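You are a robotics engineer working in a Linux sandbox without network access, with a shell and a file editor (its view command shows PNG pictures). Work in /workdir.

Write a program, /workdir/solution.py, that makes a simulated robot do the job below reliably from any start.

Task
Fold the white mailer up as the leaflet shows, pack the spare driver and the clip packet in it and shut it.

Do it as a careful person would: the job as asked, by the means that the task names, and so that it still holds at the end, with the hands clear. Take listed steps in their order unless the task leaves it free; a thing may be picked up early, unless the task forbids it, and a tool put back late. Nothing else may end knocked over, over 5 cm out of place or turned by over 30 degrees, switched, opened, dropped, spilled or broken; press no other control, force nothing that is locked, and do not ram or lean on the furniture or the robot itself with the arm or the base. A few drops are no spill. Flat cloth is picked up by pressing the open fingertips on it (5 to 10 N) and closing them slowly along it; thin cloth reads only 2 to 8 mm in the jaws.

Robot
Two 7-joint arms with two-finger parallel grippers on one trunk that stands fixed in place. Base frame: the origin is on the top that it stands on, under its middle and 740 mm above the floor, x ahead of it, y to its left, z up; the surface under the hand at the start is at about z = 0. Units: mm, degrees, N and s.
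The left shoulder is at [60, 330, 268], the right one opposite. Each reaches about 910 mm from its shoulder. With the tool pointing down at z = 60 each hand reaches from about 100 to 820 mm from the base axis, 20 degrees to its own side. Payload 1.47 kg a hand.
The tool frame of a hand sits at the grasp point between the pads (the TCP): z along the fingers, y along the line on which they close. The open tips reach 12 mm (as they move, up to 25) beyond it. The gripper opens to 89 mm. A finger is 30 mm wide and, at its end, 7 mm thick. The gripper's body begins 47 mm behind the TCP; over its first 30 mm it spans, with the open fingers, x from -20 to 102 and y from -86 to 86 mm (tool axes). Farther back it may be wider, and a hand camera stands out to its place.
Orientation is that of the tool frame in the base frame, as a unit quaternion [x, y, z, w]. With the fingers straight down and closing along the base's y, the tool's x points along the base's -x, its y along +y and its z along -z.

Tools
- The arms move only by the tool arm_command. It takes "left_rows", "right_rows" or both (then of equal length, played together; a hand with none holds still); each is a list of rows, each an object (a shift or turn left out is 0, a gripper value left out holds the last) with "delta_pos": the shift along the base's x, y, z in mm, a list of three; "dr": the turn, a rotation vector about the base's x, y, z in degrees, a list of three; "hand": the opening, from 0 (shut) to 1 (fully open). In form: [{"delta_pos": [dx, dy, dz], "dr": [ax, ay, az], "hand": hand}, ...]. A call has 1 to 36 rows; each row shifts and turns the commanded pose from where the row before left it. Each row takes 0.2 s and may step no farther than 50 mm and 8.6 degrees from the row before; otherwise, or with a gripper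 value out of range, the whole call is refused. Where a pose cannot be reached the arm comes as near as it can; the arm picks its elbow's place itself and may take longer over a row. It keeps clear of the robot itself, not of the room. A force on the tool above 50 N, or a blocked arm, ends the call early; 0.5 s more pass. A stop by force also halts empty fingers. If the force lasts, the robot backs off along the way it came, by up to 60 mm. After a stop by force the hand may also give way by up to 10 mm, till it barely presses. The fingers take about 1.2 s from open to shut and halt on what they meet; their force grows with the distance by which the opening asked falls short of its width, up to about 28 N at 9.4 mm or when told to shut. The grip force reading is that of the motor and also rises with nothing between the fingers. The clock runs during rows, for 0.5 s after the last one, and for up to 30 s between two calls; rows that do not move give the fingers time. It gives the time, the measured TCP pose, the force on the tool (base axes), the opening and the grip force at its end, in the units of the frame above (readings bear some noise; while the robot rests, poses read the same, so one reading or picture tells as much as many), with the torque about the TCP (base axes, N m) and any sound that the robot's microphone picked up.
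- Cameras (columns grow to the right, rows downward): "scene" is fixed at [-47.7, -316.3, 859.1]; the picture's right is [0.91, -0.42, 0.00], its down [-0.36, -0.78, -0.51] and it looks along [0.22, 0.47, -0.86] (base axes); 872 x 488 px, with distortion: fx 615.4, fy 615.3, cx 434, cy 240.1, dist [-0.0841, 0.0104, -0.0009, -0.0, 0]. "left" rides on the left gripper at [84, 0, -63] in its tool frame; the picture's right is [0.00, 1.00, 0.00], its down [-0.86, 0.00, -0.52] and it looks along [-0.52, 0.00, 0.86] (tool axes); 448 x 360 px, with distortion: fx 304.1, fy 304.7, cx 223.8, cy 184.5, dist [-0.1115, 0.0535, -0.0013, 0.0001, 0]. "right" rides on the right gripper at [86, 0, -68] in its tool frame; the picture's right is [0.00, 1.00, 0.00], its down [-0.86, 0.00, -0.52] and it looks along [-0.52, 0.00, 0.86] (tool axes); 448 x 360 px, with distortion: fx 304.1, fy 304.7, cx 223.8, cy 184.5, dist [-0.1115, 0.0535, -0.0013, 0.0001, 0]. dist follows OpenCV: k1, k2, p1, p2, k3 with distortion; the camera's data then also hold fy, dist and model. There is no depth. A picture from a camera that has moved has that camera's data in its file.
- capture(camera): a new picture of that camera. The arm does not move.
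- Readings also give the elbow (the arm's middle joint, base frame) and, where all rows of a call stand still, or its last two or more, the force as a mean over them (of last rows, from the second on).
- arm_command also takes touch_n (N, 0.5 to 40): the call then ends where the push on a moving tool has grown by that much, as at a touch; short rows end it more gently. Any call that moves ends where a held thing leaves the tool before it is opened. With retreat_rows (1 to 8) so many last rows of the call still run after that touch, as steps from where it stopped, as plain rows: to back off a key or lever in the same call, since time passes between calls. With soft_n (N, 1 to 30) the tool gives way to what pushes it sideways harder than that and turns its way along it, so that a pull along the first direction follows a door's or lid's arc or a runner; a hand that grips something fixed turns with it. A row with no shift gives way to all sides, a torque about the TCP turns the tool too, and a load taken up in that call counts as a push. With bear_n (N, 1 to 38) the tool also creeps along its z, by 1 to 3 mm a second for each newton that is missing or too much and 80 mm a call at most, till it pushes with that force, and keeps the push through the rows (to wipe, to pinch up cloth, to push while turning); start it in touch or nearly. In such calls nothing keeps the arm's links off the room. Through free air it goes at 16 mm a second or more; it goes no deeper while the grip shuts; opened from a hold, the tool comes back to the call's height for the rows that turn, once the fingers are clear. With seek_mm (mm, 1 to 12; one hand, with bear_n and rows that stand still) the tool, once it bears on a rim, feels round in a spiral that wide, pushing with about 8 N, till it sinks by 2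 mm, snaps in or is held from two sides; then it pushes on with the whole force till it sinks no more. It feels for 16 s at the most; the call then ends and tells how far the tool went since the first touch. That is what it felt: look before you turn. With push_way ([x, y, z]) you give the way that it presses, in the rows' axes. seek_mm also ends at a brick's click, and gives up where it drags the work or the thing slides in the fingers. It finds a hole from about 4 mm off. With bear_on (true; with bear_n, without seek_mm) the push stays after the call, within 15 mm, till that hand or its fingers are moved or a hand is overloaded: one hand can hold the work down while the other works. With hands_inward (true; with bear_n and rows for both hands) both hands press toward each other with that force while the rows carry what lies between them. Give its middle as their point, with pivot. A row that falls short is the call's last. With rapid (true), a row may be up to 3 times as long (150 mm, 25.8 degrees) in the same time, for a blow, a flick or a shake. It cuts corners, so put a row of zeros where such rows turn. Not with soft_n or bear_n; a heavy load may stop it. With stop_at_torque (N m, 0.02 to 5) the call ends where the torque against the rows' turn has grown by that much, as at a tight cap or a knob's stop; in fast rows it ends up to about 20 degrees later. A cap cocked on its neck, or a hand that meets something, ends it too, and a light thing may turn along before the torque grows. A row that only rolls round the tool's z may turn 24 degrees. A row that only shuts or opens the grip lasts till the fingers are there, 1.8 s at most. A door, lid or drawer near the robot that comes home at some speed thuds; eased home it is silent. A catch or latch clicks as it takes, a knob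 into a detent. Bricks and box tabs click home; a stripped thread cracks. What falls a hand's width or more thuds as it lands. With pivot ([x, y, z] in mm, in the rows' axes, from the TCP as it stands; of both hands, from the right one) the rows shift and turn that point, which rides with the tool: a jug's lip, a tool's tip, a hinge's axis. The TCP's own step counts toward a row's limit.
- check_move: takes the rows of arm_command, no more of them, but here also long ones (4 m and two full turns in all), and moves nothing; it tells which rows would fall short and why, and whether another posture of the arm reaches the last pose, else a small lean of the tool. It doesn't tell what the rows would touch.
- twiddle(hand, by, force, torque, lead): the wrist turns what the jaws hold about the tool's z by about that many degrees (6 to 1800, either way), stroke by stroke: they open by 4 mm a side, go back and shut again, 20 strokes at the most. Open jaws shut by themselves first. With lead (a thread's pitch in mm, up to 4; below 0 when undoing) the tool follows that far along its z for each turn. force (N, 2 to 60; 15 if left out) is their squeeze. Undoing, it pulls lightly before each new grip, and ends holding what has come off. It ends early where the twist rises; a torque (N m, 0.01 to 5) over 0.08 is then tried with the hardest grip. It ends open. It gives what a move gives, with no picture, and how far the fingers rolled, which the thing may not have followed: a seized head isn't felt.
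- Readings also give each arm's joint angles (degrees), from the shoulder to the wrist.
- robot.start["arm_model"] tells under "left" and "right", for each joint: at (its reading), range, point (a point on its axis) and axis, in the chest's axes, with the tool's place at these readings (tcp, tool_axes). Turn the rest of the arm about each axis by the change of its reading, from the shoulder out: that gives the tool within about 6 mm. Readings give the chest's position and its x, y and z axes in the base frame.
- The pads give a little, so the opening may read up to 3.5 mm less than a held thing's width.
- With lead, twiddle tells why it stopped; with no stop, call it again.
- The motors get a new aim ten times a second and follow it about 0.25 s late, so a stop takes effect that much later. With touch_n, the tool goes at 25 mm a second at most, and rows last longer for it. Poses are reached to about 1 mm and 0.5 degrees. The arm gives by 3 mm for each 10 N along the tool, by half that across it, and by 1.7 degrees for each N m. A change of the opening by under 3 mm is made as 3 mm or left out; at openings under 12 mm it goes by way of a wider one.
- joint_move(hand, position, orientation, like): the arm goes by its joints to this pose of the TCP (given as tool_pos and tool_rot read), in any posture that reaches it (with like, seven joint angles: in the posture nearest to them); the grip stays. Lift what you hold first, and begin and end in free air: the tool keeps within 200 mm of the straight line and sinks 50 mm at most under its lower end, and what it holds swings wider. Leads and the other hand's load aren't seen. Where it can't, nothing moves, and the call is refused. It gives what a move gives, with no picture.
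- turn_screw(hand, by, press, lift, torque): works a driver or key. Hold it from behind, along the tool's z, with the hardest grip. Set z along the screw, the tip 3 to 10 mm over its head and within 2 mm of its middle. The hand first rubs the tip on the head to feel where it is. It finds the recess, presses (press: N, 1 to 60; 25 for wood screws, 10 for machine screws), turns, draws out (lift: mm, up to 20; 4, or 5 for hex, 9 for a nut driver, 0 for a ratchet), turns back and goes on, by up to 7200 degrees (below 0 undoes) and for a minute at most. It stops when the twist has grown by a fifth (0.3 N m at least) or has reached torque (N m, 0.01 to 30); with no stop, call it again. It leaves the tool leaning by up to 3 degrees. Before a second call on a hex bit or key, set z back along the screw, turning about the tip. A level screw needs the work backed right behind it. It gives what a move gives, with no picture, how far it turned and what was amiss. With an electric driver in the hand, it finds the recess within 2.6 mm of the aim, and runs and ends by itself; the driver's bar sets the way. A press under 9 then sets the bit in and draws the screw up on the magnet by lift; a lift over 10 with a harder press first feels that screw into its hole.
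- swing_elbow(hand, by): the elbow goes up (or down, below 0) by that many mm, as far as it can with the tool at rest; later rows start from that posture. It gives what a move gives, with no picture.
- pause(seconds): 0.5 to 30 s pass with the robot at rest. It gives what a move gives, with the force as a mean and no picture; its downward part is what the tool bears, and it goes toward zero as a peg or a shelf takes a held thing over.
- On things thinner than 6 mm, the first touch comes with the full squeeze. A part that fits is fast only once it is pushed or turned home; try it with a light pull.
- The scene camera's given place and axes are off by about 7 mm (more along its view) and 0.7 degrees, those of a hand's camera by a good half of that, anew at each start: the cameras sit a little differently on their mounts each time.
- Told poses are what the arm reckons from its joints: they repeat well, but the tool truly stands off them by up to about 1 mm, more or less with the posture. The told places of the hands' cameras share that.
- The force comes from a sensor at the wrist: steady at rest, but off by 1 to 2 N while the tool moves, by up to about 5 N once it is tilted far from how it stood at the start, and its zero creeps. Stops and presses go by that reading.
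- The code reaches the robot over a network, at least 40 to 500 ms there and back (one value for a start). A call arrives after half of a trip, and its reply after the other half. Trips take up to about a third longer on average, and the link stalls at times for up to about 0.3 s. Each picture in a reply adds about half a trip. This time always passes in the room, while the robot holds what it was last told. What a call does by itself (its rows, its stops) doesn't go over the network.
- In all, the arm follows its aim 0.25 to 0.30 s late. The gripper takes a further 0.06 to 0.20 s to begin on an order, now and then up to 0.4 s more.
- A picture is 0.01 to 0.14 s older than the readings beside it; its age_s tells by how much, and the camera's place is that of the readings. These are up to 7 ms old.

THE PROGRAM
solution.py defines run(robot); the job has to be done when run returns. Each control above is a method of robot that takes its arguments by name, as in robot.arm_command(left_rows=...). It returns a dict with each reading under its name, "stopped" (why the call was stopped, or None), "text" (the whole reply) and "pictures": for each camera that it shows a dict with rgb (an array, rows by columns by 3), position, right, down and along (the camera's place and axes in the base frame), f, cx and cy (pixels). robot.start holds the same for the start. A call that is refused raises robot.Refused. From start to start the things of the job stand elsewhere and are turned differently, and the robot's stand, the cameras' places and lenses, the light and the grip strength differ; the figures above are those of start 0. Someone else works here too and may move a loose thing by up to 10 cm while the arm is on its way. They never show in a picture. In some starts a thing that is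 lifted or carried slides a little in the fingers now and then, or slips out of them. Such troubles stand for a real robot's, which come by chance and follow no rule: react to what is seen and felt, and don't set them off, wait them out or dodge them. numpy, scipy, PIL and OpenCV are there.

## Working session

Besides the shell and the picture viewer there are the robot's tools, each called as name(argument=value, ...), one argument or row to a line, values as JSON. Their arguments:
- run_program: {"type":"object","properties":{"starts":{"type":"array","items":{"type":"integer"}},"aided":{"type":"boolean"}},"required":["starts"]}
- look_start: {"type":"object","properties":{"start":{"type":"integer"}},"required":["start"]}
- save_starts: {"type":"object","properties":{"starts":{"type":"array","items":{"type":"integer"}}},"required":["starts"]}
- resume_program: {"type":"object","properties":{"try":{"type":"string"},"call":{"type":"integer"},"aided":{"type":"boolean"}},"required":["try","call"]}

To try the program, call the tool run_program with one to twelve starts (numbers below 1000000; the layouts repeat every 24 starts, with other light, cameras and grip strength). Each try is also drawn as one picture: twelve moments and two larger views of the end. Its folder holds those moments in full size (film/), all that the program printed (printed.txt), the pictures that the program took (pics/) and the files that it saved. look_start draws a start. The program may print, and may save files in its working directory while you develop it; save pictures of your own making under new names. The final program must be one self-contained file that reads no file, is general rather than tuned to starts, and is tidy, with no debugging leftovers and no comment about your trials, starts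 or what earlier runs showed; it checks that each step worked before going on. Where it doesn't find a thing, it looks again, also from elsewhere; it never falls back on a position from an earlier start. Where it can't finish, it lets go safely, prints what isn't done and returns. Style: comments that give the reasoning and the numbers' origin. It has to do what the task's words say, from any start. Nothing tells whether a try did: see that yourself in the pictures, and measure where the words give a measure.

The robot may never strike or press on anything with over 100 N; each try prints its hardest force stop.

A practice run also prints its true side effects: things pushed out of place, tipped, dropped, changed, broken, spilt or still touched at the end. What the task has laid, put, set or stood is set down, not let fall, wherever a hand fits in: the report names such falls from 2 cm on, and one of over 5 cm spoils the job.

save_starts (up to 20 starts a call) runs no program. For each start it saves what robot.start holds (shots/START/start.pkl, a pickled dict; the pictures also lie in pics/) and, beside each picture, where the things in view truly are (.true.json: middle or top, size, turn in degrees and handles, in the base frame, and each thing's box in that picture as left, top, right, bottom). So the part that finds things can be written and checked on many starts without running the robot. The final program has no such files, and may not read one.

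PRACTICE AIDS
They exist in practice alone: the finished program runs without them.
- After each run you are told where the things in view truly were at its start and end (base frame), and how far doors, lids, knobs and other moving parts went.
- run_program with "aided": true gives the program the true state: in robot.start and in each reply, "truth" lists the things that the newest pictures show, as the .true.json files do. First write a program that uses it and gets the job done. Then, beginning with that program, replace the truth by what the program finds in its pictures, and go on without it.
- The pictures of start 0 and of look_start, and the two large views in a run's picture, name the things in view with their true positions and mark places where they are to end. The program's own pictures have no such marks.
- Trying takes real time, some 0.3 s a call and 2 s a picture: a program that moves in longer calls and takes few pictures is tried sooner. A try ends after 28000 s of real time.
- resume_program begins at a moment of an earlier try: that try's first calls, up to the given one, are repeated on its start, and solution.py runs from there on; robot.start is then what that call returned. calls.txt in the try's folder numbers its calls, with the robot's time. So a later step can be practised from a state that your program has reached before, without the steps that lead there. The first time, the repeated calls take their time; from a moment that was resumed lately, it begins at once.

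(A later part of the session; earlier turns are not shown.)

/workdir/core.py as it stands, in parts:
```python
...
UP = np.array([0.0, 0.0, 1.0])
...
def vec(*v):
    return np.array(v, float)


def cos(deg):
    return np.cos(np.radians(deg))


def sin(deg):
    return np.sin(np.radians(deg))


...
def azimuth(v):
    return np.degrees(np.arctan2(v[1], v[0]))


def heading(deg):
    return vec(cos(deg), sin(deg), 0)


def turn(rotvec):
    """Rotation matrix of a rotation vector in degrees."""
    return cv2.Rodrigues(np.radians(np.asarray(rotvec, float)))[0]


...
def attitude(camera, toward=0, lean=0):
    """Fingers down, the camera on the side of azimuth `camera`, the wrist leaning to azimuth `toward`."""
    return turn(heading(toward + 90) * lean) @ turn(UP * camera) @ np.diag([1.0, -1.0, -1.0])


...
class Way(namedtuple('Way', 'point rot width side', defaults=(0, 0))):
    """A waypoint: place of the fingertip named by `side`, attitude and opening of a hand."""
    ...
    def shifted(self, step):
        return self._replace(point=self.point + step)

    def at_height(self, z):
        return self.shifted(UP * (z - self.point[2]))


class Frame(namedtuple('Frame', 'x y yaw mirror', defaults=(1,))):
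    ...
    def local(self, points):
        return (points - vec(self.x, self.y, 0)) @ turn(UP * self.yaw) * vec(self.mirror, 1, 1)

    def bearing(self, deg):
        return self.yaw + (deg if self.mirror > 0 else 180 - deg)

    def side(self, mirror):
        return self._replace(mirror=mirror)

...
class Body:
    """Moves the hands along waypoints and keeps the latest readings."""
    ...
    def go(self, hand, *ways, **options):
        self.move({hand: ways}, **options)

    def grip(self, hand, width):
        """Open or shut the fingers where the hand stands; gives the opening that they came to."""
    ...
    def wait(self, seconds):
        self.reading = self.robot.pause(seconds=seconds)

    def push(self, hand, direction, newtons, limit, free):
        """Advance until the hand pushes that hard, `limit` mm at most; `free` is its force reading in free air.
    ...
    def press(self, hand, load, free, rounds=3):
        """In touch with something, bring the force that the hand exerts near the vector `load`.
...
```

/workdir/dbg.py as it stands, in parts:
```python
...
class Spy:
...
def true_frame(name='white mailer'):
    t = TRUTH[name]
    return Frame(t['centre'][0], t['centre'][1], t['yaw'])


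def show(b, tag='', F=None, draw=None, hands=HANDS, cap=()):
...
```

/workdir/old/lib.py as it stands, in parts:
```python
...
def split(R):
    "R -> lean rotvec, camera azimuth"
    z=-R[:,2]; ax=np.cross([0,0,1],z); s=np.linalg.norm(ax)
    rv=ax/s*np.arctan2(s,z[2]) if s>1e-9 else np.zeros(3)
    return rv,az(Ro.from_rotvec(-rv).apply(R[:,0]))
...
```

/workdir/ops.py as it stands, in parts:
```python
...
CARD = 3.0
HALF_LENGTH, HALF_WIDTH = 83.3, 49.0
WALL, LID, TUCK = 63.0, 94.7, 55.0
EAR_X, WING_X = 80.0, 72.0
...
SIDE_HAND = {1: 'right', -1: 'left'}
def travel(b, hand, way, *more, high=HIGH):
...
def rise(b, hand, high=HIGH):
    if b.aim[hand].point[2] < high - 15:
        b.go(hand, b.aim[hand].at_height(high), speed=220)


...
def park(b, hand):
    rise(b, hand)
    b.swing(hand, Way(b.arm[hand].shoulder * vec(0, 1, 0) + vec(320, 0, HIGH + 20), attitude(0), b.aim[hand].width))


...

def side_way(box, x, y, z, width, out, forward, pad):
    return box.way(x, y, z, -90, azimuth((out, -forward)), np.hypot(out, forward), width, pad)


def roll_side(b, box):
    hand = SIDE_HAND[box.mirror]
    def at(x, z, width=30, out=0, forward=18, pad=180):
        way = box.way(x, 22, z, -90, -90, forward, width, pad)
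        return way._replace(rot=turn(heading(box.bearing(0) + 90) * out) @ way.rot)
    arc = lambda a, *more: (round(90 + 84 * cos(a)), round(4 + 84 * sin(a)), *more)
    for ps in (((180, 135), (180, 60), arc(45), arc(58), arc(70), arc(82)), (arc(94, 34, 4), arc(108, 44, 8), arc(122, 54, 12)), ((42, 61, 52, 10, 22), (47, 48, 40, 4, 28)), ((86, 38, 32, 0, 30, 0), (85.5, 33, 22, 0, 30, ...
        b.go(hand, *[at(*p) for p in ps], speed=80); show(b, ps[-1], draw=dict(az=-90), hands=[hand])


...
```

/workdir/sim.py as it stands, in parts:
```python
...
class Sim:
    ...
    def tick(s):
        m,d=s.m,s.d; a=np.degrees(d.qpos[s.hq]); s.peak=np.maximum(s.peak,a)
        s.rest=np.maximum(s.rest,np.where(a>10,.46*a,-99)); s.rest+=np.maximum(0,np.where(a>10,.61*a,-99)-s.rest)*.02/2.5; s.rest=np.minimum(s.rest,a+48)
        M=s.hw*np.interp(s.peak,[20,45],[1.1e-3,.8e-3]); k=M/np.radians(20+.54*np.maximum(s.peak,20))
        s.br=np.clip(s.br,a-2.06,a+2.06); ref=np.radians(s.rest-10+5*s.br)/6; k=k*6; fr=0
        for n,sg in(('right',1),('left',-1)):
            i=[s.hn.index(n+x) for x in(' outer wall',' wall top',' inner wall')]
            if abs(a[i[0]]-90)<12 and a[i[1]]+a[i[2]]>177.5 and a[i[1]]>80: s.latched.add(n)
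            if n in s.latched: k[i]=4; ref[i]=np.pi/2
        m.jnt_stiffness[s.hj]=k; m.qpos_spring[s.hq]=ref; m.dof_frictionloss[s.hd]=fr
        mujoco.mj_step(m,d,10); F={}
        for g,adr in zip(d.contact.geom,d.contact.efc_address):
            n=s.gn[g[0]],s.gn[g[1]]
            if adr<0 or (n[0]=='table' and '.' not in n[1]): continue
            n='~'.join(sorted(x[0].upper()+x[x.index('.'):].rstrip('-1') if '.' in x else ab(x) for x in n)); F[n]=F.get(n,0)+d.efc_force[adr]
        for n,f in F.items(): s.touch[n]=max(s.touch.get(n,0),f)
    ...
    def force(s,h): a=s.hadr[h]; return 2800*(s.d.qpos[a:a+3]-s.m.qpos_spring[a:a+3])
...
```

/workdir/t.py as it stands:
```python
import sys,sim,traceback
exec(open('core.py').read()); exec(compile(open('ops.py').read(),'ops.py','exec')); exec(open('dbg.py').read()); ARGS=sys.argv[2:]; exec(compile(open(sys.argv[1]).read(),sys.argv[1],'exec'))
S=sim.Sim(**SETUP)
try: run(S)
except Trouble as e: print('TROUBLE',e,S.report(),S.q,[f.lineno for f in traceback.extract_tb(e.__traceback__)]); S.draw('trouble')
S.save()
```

```bash
cd /workdir
python3 - <<'E'
s=open('sim.py').read()
s=s.replace("if n in s.latched: k[i]=4; ref[i]=np.pi/2","if n in s.latched: k[i]=4; ref[i]=np.pi/2; k[:2]=8; ref[:2]=np.radians([88.3,89.8])")
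open('sim.py','w').write(s)
s=open('ops.py').read()
i=s.index('def side_way'); j=s.index('def roll_side')
s=s[:i]+'''def side_way(box, x, y, z, width=0, out=0, forward=18, pad=None):
    """Camera to the front, jaws along the box; the wrist leans outward and to the front by these angles."""
    way = box.way(x, y, z, -90, -90, forward, width, pad)
    return way._replace(rot=turn(heading(box.bearing(0) + 90) * out) @ way.rot)


'''+s[j:]
s+='''

def clamp_side(b, box):
    hand = SIDE_HAND[box.mirror]
    travel(b, hand, side_way(box, EAR_X, -16, 36, 36))
    return 7 < b.grip(hand, 0) < 13


def fold_wing(b, box):
    hand = SIDE_HAND[box.mirror]
    at = lambda x, y: side_way(box, x, y, 104, 0, 10, 15)
    path = [at(116, 84), at(116, 50), at(108, 26), at(86, 8), at(56, 6), at(34, 14), at(24, 26)]
    travel(b, hand, at(160, 30), at(160, 84), *path)
    b.go(hand, at(160, 84))
    for p in path:
        b.go(hand, p, speed=80); show(b, 'wing', hands=[hand])
    show(b, 'wing', hands=[hand], draw={}, cap=['scene']); b.wait(5)
    b.go(hand, at(34, 0), at(60, -30), at(110, -30), speed=80); show(b, 'wing done', hands=[hand])


def lid_point(box, lid, tuck, along, off=0):
    """Point on the lid (`along` < 0) or the tuck flap, measured from their crease, `off` outside its middle."""
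    toward = lambda a: UP * cos(a) - heading(box.bearing(90)) * sin(a)
    slope = lid + (tuck if along > 0 else 0)
    return box.at(10, HALF_WIDTH, WALL + CARD / 2) + LID * toward(lid) + along * toward(slope) + off * toward(slope - 90)


def press_side(b, box):
    hand = SIDE_HAND[box.mirror]
    travel(b, hand, box.way(95, -10, 74, 0, 0, 15, 50))
    free = b.force(hand)
    b.go(hand, b.aim[hand].shifted(-UP * 10), speed=40)
    b.push(hand, -UP, 18, 20, free); b.press(hand, -UP * 22, free)


def bend_tuck(b, box):
    hand = SIDE_HAND[box.mirror]
    at = lambda lid, tuck, width=0, along=30: Way(lid_point(box, lid, tuck, along), attitude(box.bearing(0), box.bearing(-90), lid + tuck), width)
    travel(b, hand, at(0, 0, 40))
    b.grip(hand, 0); show(b, 'tuck')
    b.go(hand, *[at(-30 * t, 78 * t) for t in (0.25, 0.5, 0.75, 1)], speed=60); show(b, 'bent', draw=dict(az=0), cap=['scene']); b.wait(5)
    b.go(hand, at(-20, 62), at(-10, 50), at(0, 45), speed=60); b.grip(hand, 30)
    b.go(hand, at(0, 45, 30, 75), at(0, 0, 50, 80)); show(b, 'let go')


def close_lid(b, box):
    hand = SIDE_HAND[box.mirror]
    def at(lid, tuck, front, rear=None, width=0):
        tip = lid_point(box, lid, tuck, front, CARD / 2)
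        span = box.local(lid_point(box, lid, tuck, -rear, CARD / 2)) - box.local(tip) if rear else vec(0, width, 0)
        return box.way(*box.local(tip), 0, -90, azimuth(span[1:]), np.linalg.norm(span), pad=-90)
    for ps in (((0, 20, 60, None, 60), (0, 25, 42, None, 60), (0, 45, 42, None, 60), (0, 65, 42, None, 60)), ((0, 85, 40, None, 56), (0, 100, 38, None, 50), (2, 114, 36, None, 40)), ((12, 116, 36, 24), (24, 116, 36, 30)), ((36, 116, 35, 36), (48, 116, 33, 36)), ((57, 116, 32, 36),), ((66, 108, 32, 40),)):
        b.go(hand, *[at(*p) for p in ps], speed=50); show(b, ps[-1], hands=[hand], draw=dict(az=0, el=10, at=(0, 0, 110)))
    on = lambda lid, rear, width, lean: box.way(*box.local(lid_point(box, lid, 0, -rear, CARD / 2)), 0, -90, lean, width, pad=90)
    b.go(hand, on(67, 40, 50, 0), on(72, 34, 30, -18), on(80, 28, 10, -10), on(88, 24, 10, -2), speed=50); show(b, 'down', hands=[hand], draw=dict(az=0, el=10))
    for i in range(6):
        b.go(hand, b.aim[hand].shifted(-UP * 2)); show(b, i, hands=[hand])
        if 'click' in b.reading['text'] or b.force(hand)[2] > 15: break
    b.wait(5); b.go(hand, b.aim[hand].at_height(150)); show(b, 'closed', cap=['scene'])
'''
open('ops.py','w').write(s)
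E
cat > e13.py <<'E'
SETUP=dict(k=0,box=(304,3,-93),items=[(310,36,-3),(307,-27,-3)],angles={n:(90,130) for n in 'bw fw rbe rfe lbe lfe row rwt riw low lwt liw'.split()}|{'tf':(5,8)})
def run(robot):
    b=Body(Spy(robot))
    if b.robot.sim: robot.peak[robot.hn.index('tuck flap')]=90; park(b,'right')
    for m in (1,-1):
        box=true_frame().side(m)
        clamp_side(b,box.side(-m)); fold_wing(b,box); b.grip(SIDE_HAND[-m],30); rise(b,SIDE_HAND[-m])
    park(b,'left'); box=true_frame()
    press_side(b,box.side(-1)); bend_tuck(b,box); close_lid(b,box); rise(b,'left'); b.wait(3); show(b,'end',cap=['scene'])
E
python3 t.py e13.py | cut -c1-170 | sed -E 's/ [lr][bf]e~[a-z]+:[0-9.]+//g' | grep -v '^ *$'
```

```text
wing [#10 12s/4] box(266 3 -93 t13) bw=89 fw=88 lbe=90 lfe=89 liw=90 low=90 lwt=91 l=-9 rbe=90 rfe=90 riw=90 row=90 rwt=90 tf=3 R(114 123 104)f(0.0 -0.0 -0.0)w0
       L.pad~lfe:1.2 bw~cp:2 bw~sd:2 b~cp:4 b~sd:4 cp~riw:1.0 cp~sd:0.6
wing [#11 13s/4] box(268 5 -93 t8) bw=91 liw=93 lwt=87 l=-0 rlw=3 rwt=86 R(116 87 104)f(0.2 0.9 0.4)w0
       R.finger~rlw:5 bw~cp:3 bw~lwt:133 bw~rwt:76 bw~sd:0.5 b~cp:1.4 b~sd:1.6 cp~riw:0.8 r
wing [#12 14s/4] box(272 5 -94 t3) l=1 rlw=8 R(107 62 104)f(0.5 3.0 0.9)w0
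       L.block~l:5 R.finger~rlw:4 R.link~rlw:6 bw~lwt:123 bw~rwt:68 bw~sd:1.0 b~cp:1.4 b~sd:1.4
wing [#13 15s/5] box(264 12 -97 t3) rlw=15 tf=9 R(96 60 107)f(20.3 12.2 7.9)w0
       L.block~l:15 R.body~tf:17 R.knuckle~l:6 R.knuckle~tf:14 R.link~rlw:5 bw~lwt:111 bw~rwt:62 b~cp:0.5 b~sd:0.6
   ! stopped in row 2: force
TROUBLE stopped in row 2: force L.block~l:19 R.body~tf:35 R.knuckle~l:10 R.knuckle~tf:15 R.link~rlw:5 bw~lwt:123 bw~rwt:58 b~cp:0.6 b~sd:0.6 lfe~liw
```

```bash
cd /workdir; ls; cat core.py
```

```text
cam.py
core.py
dbg.py
e10.py
e11.py
e12.py
e13.py
e6.py
e7.py
e8.py
e9.py
lay.py
mk.sh
mont.py
old
ops.py
pics
runs
shots
sim.py
solution.py
start0
t.py
t_ik.py
t_shape.py
import itertools
import re
from collections import namedtuple

import cv2
import numpy as np
from scipy import ndimage
from scipy.optimize import least_squares
from scipy.spatial.distance import cdist
from scipy.spatial.transform import Rotation

HANDS = ('left', 'right')
OTHER = {'left': 'right', 'right': 'left'}
UP = np.array([0.0, 0.0, 1.0])
OPEN = 89.0             # widest opening of a gripper
ROW_TIME = 0.2
LEVER = 300.0           # mm that weigh as much as one radian when a posture is solved


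class Trouble(Exception):
    """A step did not give the result that the next one needs."""


# ------------------------------------------------------------------ geometry

def vec(*v):
    return np.array(v, float)


def cos(deg):
    return np.cos(np.radians(deg))


def sin(deg):
    return np.sin(np.radians(deg))


def wrap(deg):
    return (deg + 180) % 360 - 180


def azimuth(v):
    return np.degrees(np.arctan2(v[1], v[0]))


def heading(deg):
    return vec(cos(deg), sin(deg), 0)


def turn(rotvec):
    """Rotation matrix of a rotation vector in degrees."""
    return cv2.Rodrigues(np.radians(np.asarray(rotvec, float)))[0]


def turn_between(a, b):
    """Rotation vector, in degrees, that takes attitude a to attitude b."""
    return Rotation.from_matrix(b @ a.T).as_rotvec(degrees=True)


def attitude(camera, toward=0, lean=0):
    """Fingers down, the camera on the side of azimuth `camera`, the wrist leaning to azimuth `toward`."""
    return turn(heading(toward + 90) * lean) @ turn(UP * camera) @ np.diag([1.0, -1.0, -1.0])


def fingertip(width, side=0):
    """Tool coordinates of a pad's lower edge (side +-1) or of the point between both (side 0).

    The fingers swing on 55 mm links, so they reach 25 mm past the TCP when nearly shut and 12 mm when open.
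    """
    return vec(0, side * width / 2, np.sqrt(55 ** 2 - (width / 2 - 9) ** 2) - 29.9)


class Way(namedtuple('Way', 'point rot width side', defaults=(0, 0))):
    """A waypoint: place of the fingertip named by `side`, attitude and opening of a hand."""

    @property
    def tcp(self):
        return self.point - self.rot @ fingertip(self.width, self.side)

    def by(self, side):
        """The same pose, told by another fingertip."""
        return Way(self.tcp + self.rot @ fingertip(self.width, side), self.rot, self.width, side)

    def shifted(self, step):
        return self._replace(point=self.point + step)

    def at_height(self, z):
        return self.shifted(UP * (z - self.point[2]))


class Frame(namedtuple('Frame', 'x y yaw mirror', defaults=(1,))):
    """A frame on the table. With mirror -1 its x runs the other way, so one motion serves both sides."""

    def at(self, x, y, z=0.0):
        return vec(self.x, self.y, z) + heading(self.yaw) * x * self.mirror + heading(self.yaw + 90) * y

    def place(self, points):
        return (points * vec(self.mirror, 1, 1)) @ turn(UP * self.yaw).T + vec(self.x, self.y, 0)

    def local(self, points):
        return (points - vec(self.x, self.y, 0)) @ turn(UP * self.yaw) * vec(self.mirror, 1, 1)

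    def bearing(self, deg):
        return self.yaw + (deg if self.mirror > 0 else 180 - deg)

    def side(self, mirror):
        return self._replace(mirror=mirror)

    def way(self, x, y, z, camera, toward=0, lean=0, width=0, pad=None):
        """Waypoint in this frame; `pad` is the azimuth of the finger whose pad is to be at the point."""
        rot = attitude(self.bearing(camera), self.bearing(toward), lean)
        side = 0 if pad is None else np.sign(rot[:, 1] @ heading(self.bearing(pad)))
        return Way(self.at(x, y, z), rot, width, side)


# ------------------------------------------------------------------ the arms

class Arm:
    """Kinematics of one arm, to choose postures and to tell beforehand whether a pose has room."""

    def __init__(self, model, chest):
        self.zero = np.array(model['at'])
        self.limits = np.array(model['range'])
        self.points = np.array(model['point']) + chest
        self.axes = np.array(model['axis'])
        self.tcp = np.array(model['tcp']) + chest
        self.rot = Rotation.from_matrix(np.array(model['tool_axes']).T).as_matrix()
        self.shoulder = self.points[1]

    def forward(self, joints):
        """Points and axes of the joints, place and attitude of the tool."""
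        rot, shift, points, axes = np.eye(3), np.zeros(3), [], []
        for point, axis, angle in zip(self.points, self.axes, joints - self.zero):
            points.append(rot @ point + shift)
            axes.append(rot @ axis)
            rot = rot @ turn(axis * angle)
            shift = points[-1] - rot @ point
        return np.array(points), np.array(axes), rot @ self.tcp + shift, rot @ self.rot

    def solve(self, way, joints):
        """The joint angles nearest to `joints` that reach a waypoint, or None."""
        for _ in range(25):
            points, axes, tcp, rot = self.forward(joints)
            miss = np.r_[(way.tcp - tcp) / LEVER, np.radians(turn_between(rot, way.rot))]
            if np.abs(miss).max() < 2e-3:
                return joints
            slope = np.c_[np.cross(axes, tcp - points) / LEVER, axes]
            step = np.degrees(slope @ np.linalg.solve(slope.T @ slope + 1e-4 * np.eye(6), miss))
            joints = np.clip(joints + step * min(1, 25 / np.abs(step).max()), *self.limits.T)
        return None

    def ease(self, joints):
        """1 for a posture well clear of joint limits and singularities, falling to 0 at them."""
        points, axes, tcp, _ = self.forward(joints)
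        weakest = np.linalg.svd(np.c_[np.cross(axes, tcp - points) / LEVER, axes])[1][-1]
        return min(1, weakest / 0.22, np.abs(joints[:, None] - self.limits).min() / 14)

    def postures(self, ways):
        """Ease and joint angles along waypoints, with the elbow up or, if that goes better, swung aside."""
        out = azimuth(ways[0].tcp - ways[0].rot[:, 2] * 250 - self.shoulder)
        roll = np.clip(wrap(out - azimuth(ways[0].rot[:, 0])), -160, 160)
        sense = np.sign(self.axes[0][2]) ** np.arange(1, 8)     # the arms count their roll joints oppositely
        best = 0, None
        for aside, tilt in ((0, -20), (60, -45), (-60, -45)):
            joints, path = sense * vec(out + aside, tilt, -aside, 130, 0, 70, roll), []
            for way in ways:
                joints = self.solve(way, joints)
                if joints is None:
                    break
                path.append(joints)
            else:
                ease = min(map(self.ease, path)) * (0.9 if aside else 1)
                best = max(best, (ease, path), key=lambda option: option[0])
            if best[0] > 0.85:
                break
        return best

    def balls(self, joints, width):
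        """The arm and its hand as balls (x, y, z, radius); the first four are its fixed column."""
        points, axes, tcp, rot = self.forward(joints)
        wrist = points[5]
        knee = wrist + axes[4] * (axes[4] @ (points[3] - wrist))
        head = tcp - rot[:, 2] * 247
        links = ((self.shoulder * vec(1, 1, 0), self.shoulder, 65, 4), (self.shoulder, points[3], 60, 5),
                 (knee, wrist, 50, 7), (wrist, head, 50, 3), (head, tcp - rot[:, 2] * 125, 42, 4))
        arm = [np.c_[np.linspace(a, b, n), np.full(n, r)] for a, b, r, n in links]
        return np.vstack(arm + [hand_balls(Way(tcp + rot @ fingertip(width), rot, width))])


def hand_balls(way):
    """Fingers, knuckles, body and camera of a gripper as balls, sized from its drawing and its pictures."""
    half = way.width / 2
    rows = [(x, s * y, back, r) for s in (-1, 1) for x, y, back, r in (
        (-9, half + 3, 7, 7), (9, half + 3, 7, 7), (0, half + 4, 28, 16), (0, half + 18, 52, 16),
        (0, 38 + 0.85 * half, 68, 13), (0, 28, 92, 25), (0, 25, 122, 32))]
    rows += [(52, 0, 142, 16), (90, 0, 108, 26), (-40, 0, 124, 21), (-40, 0, 144, 21)]
    rows = np.array(rows)
    return np.c_[way.by(0).point + (rows[:, :3] * vec(1, 1, -1)) @ way.rot.T, rows[:, 3]]


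def gap(a, b):
    """Least distance between two sets of balls."""
    return (cdist(a[:, :3], b[:, :3]) - a[:, 3:] - b[:, 3]).min()


class Body:
    """Moves the hands along waypoints and keeps the latest readings."""

    def __init__(self, robot):
        self.robot = robot
        self.reading = robot.start
        chest = np.array(robot.start['chest position'])
        self.arm = {h: Arm(robot.start['arm_model'][h], chest) for h in HANDS}
        self.aim = {h: self.measured(h) for h in HANDS}     # where the hands are meant to be
        self.told = dict(self.aim)                          # where the robot counts its rows from

    def measured(self, hand):
        rot = Rotation.from_quat(self.reading[hand + '_tool_rot']).as_matrix()
        width = self.width(hand)
        return Way(self.reading[hand + '_tool_pos'] + rot @ fingertip(width), rot, width)

    def width(self, hand):
        return float(np.clip(self.reading[hand + '_grip_width'], 0, OPEN))

    def force(self, hand):
        return np.array(self.reading[hand + '_contact_force'])

    def joints(self, hand):
        return np.array(self.reading[hand + '_joint angles'])

    def move(self, paths, speed=150, spin=40, **options):
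        """Play the waypoints of one or both hands together, at `speed` mm/s and `spin` degrees/s at most."""
        poses = {h: [self.aim[h]] for h in HANDS}
        for i in range(max(map(len, paths.values()))):
            legs, count = {}, 1
            for h in HANDS:
                end = paths[h][min(i, len(paths[h]) - 1)] if h in paths else self.aim[h]
                begin = poses[h][-1].by(end.side)
                legs[h] = begin, end, turn_between(begin.rot, end.rot)
                seconds = max(np.linalg.norm(end.point - begin.point) / speed,
                              np.linalg.norm(legs[h][2]) / spin, abs(end.width - begin.width) / 40)
                count = max(count, int(np.ceil(seconds / ROW_TIME - 1e-6)))
            for h, (begin, end, twist) in legs.items():
                poses[h] += [Way(begin.point + (end.point - begin.point) * t, turn(twist * t) @ begin.rot,
                                 begin.width + (end.width - begin.width) * t, end.side)
                             for t in np.arange(1, count + 1) / count]
        self.play({h: p[1:] for h, p in poses.items()}, options)

    def play(self, poses, options):
        done, total, restarts = 0, len(poses['left']), 0
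        while done < total:
            rows = {h: self.rows(self.told[h], poses[h][done:done + 36]) for h in HANDS}
            busy = [h for h in HANDS if any(rows[h])] or HANDS[:1]
            still = {'delta_pos': [0, 0, 0]}
            self.reading = self.robot.arm_command(
                **{h + '_rows': [row or still for row in rows[h]] for h in busy}, **options)
            text = self.reading['text']
            stop = re.search(r'stopped in row (\d+)', text)
            done += int(stop.group(1)) if stop else len(rows['left'])
            self.aim = {h: poses[h][done - 1] for h in HANDS}
            self.told = dict(self.aim)
            if not self.reading['stopped'] and 'out of reach' not in text:
                continue
            # After any stop the robot counts on from the measured poses of both hands.
            self.told = {h: self.measured(h) for h in HANDS}
            restarts += 1
            if 'left the tool' in text and restarts < 6:
                # Also reported when a flap merely slides off a finger; the steps check their results.
                done -= 1
                continue
            self.aim = {h: Way(w.tcp + w.rot @ fingertip(self.aim[h].width), w.rot, self.aim[h].width)
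                        for h, w in self.told.items()}
            raise Trouble(self.reading['stopped'] or 'a pose is out of reach')

    @staticmethod
    def rows(last, poses):
        rows = []
        for pose in poses:
            step, twist, row = pose.tcp - last.tcp, turn_between(last.rot, pose.rot), {}
            if max(np.abs(step).max(), np.abs(twist).max()) > 1e-6:
                row.update(delta_pos=step.tolist(), dr=twist.tolist())
            if abs(pose.width - last.width) > 1e-6:
                row['hand'] = float(np.clip(pose.width / OPEN, 0, 1))
            rows.append(row)
            last = pose
        return rows

    def go(self, hand, *ways, **options):
        self.move({hand: ways}, **options)

    def grip(self, hand, width):
        """Open or shut the fingers where the hand stands; gives the opening that they came to."""
        self.reading = self.robot.arm_command(**{hand + '_rows': [{'hand': width / OPEN}]})
        if self.reading['stopped']:
            self.told = {h: self.measured(h) for h in HANDS}
        for book in (self.aim, self.told):
            way = book[hand]
            book[hand] = Way(way.tcp + way.rot @ fingertip(width), way.rot, width)
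        return self.width(hand)

    def wait(self, seconds):
        self.reading = self.robot.pause(seconds=seconds)

    def push(self, hand, direction, newtons, limit, free):
        """Advance until the hand pushes that hard, `limit` mm at most; `free` is its force reading in free air.

        Arm and fingers give by about 1 mm for every 2 to 3 N, so steps of a third of the lack don't overshoot.
        """
        gone = 0
        while True:
            lack = newtons - (free - self.force(hand)) @ direction
            if lack < 0.15 * newtons or gone >= limit:
                return lack < 0.15 * newtons
            step = np.clip(lack / 2.8, 1, 7)
            self.go(hand, self.aim[hand].shifted(direction * step), speed=35)
            gone += step

    def press(self, hand, load, free, rounds=3):
        """In touch with something, bring the force that the hand exerts near the vector `load`.

        The arm yields slantwise to a push, so that a plain step in one direction builds up force across it too.
        """
        for _ in range(rounds):
            lack = load - (free - self.force(hand))
            if np.linalg.norm(lack) < 2:
                break
            self.go(hand, self.aim[hand].shifted(np.clip(lack / 3, -4, 4)))
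        return free - self.force(hand)

    def swing(self, hand, way, *later):
        """Go by the joints, in free air, which also undoes the drift of the elbow."""
        path = self.arm[hand].postures([way, *later])[1]
        if path is None:
            raise Trouble('a pose is out of reach')
        try:
            self.reading = self.robot.joint_move(hand=hand, position=way.tcp.tolist(), like=path[0].tolist(),
                                                 orientation=Rotation.from_matrix(way.rot).as_quat().tolist())
        except self.robot.Refused as refusal:
            raise Trouble(str(refusal)) from refusal
        width = self.aim[hand].width
        self.aim[hand] = self.told[hand] = Way(way.tcp + way.rot @ fingertip(width), way.rot, width)
```

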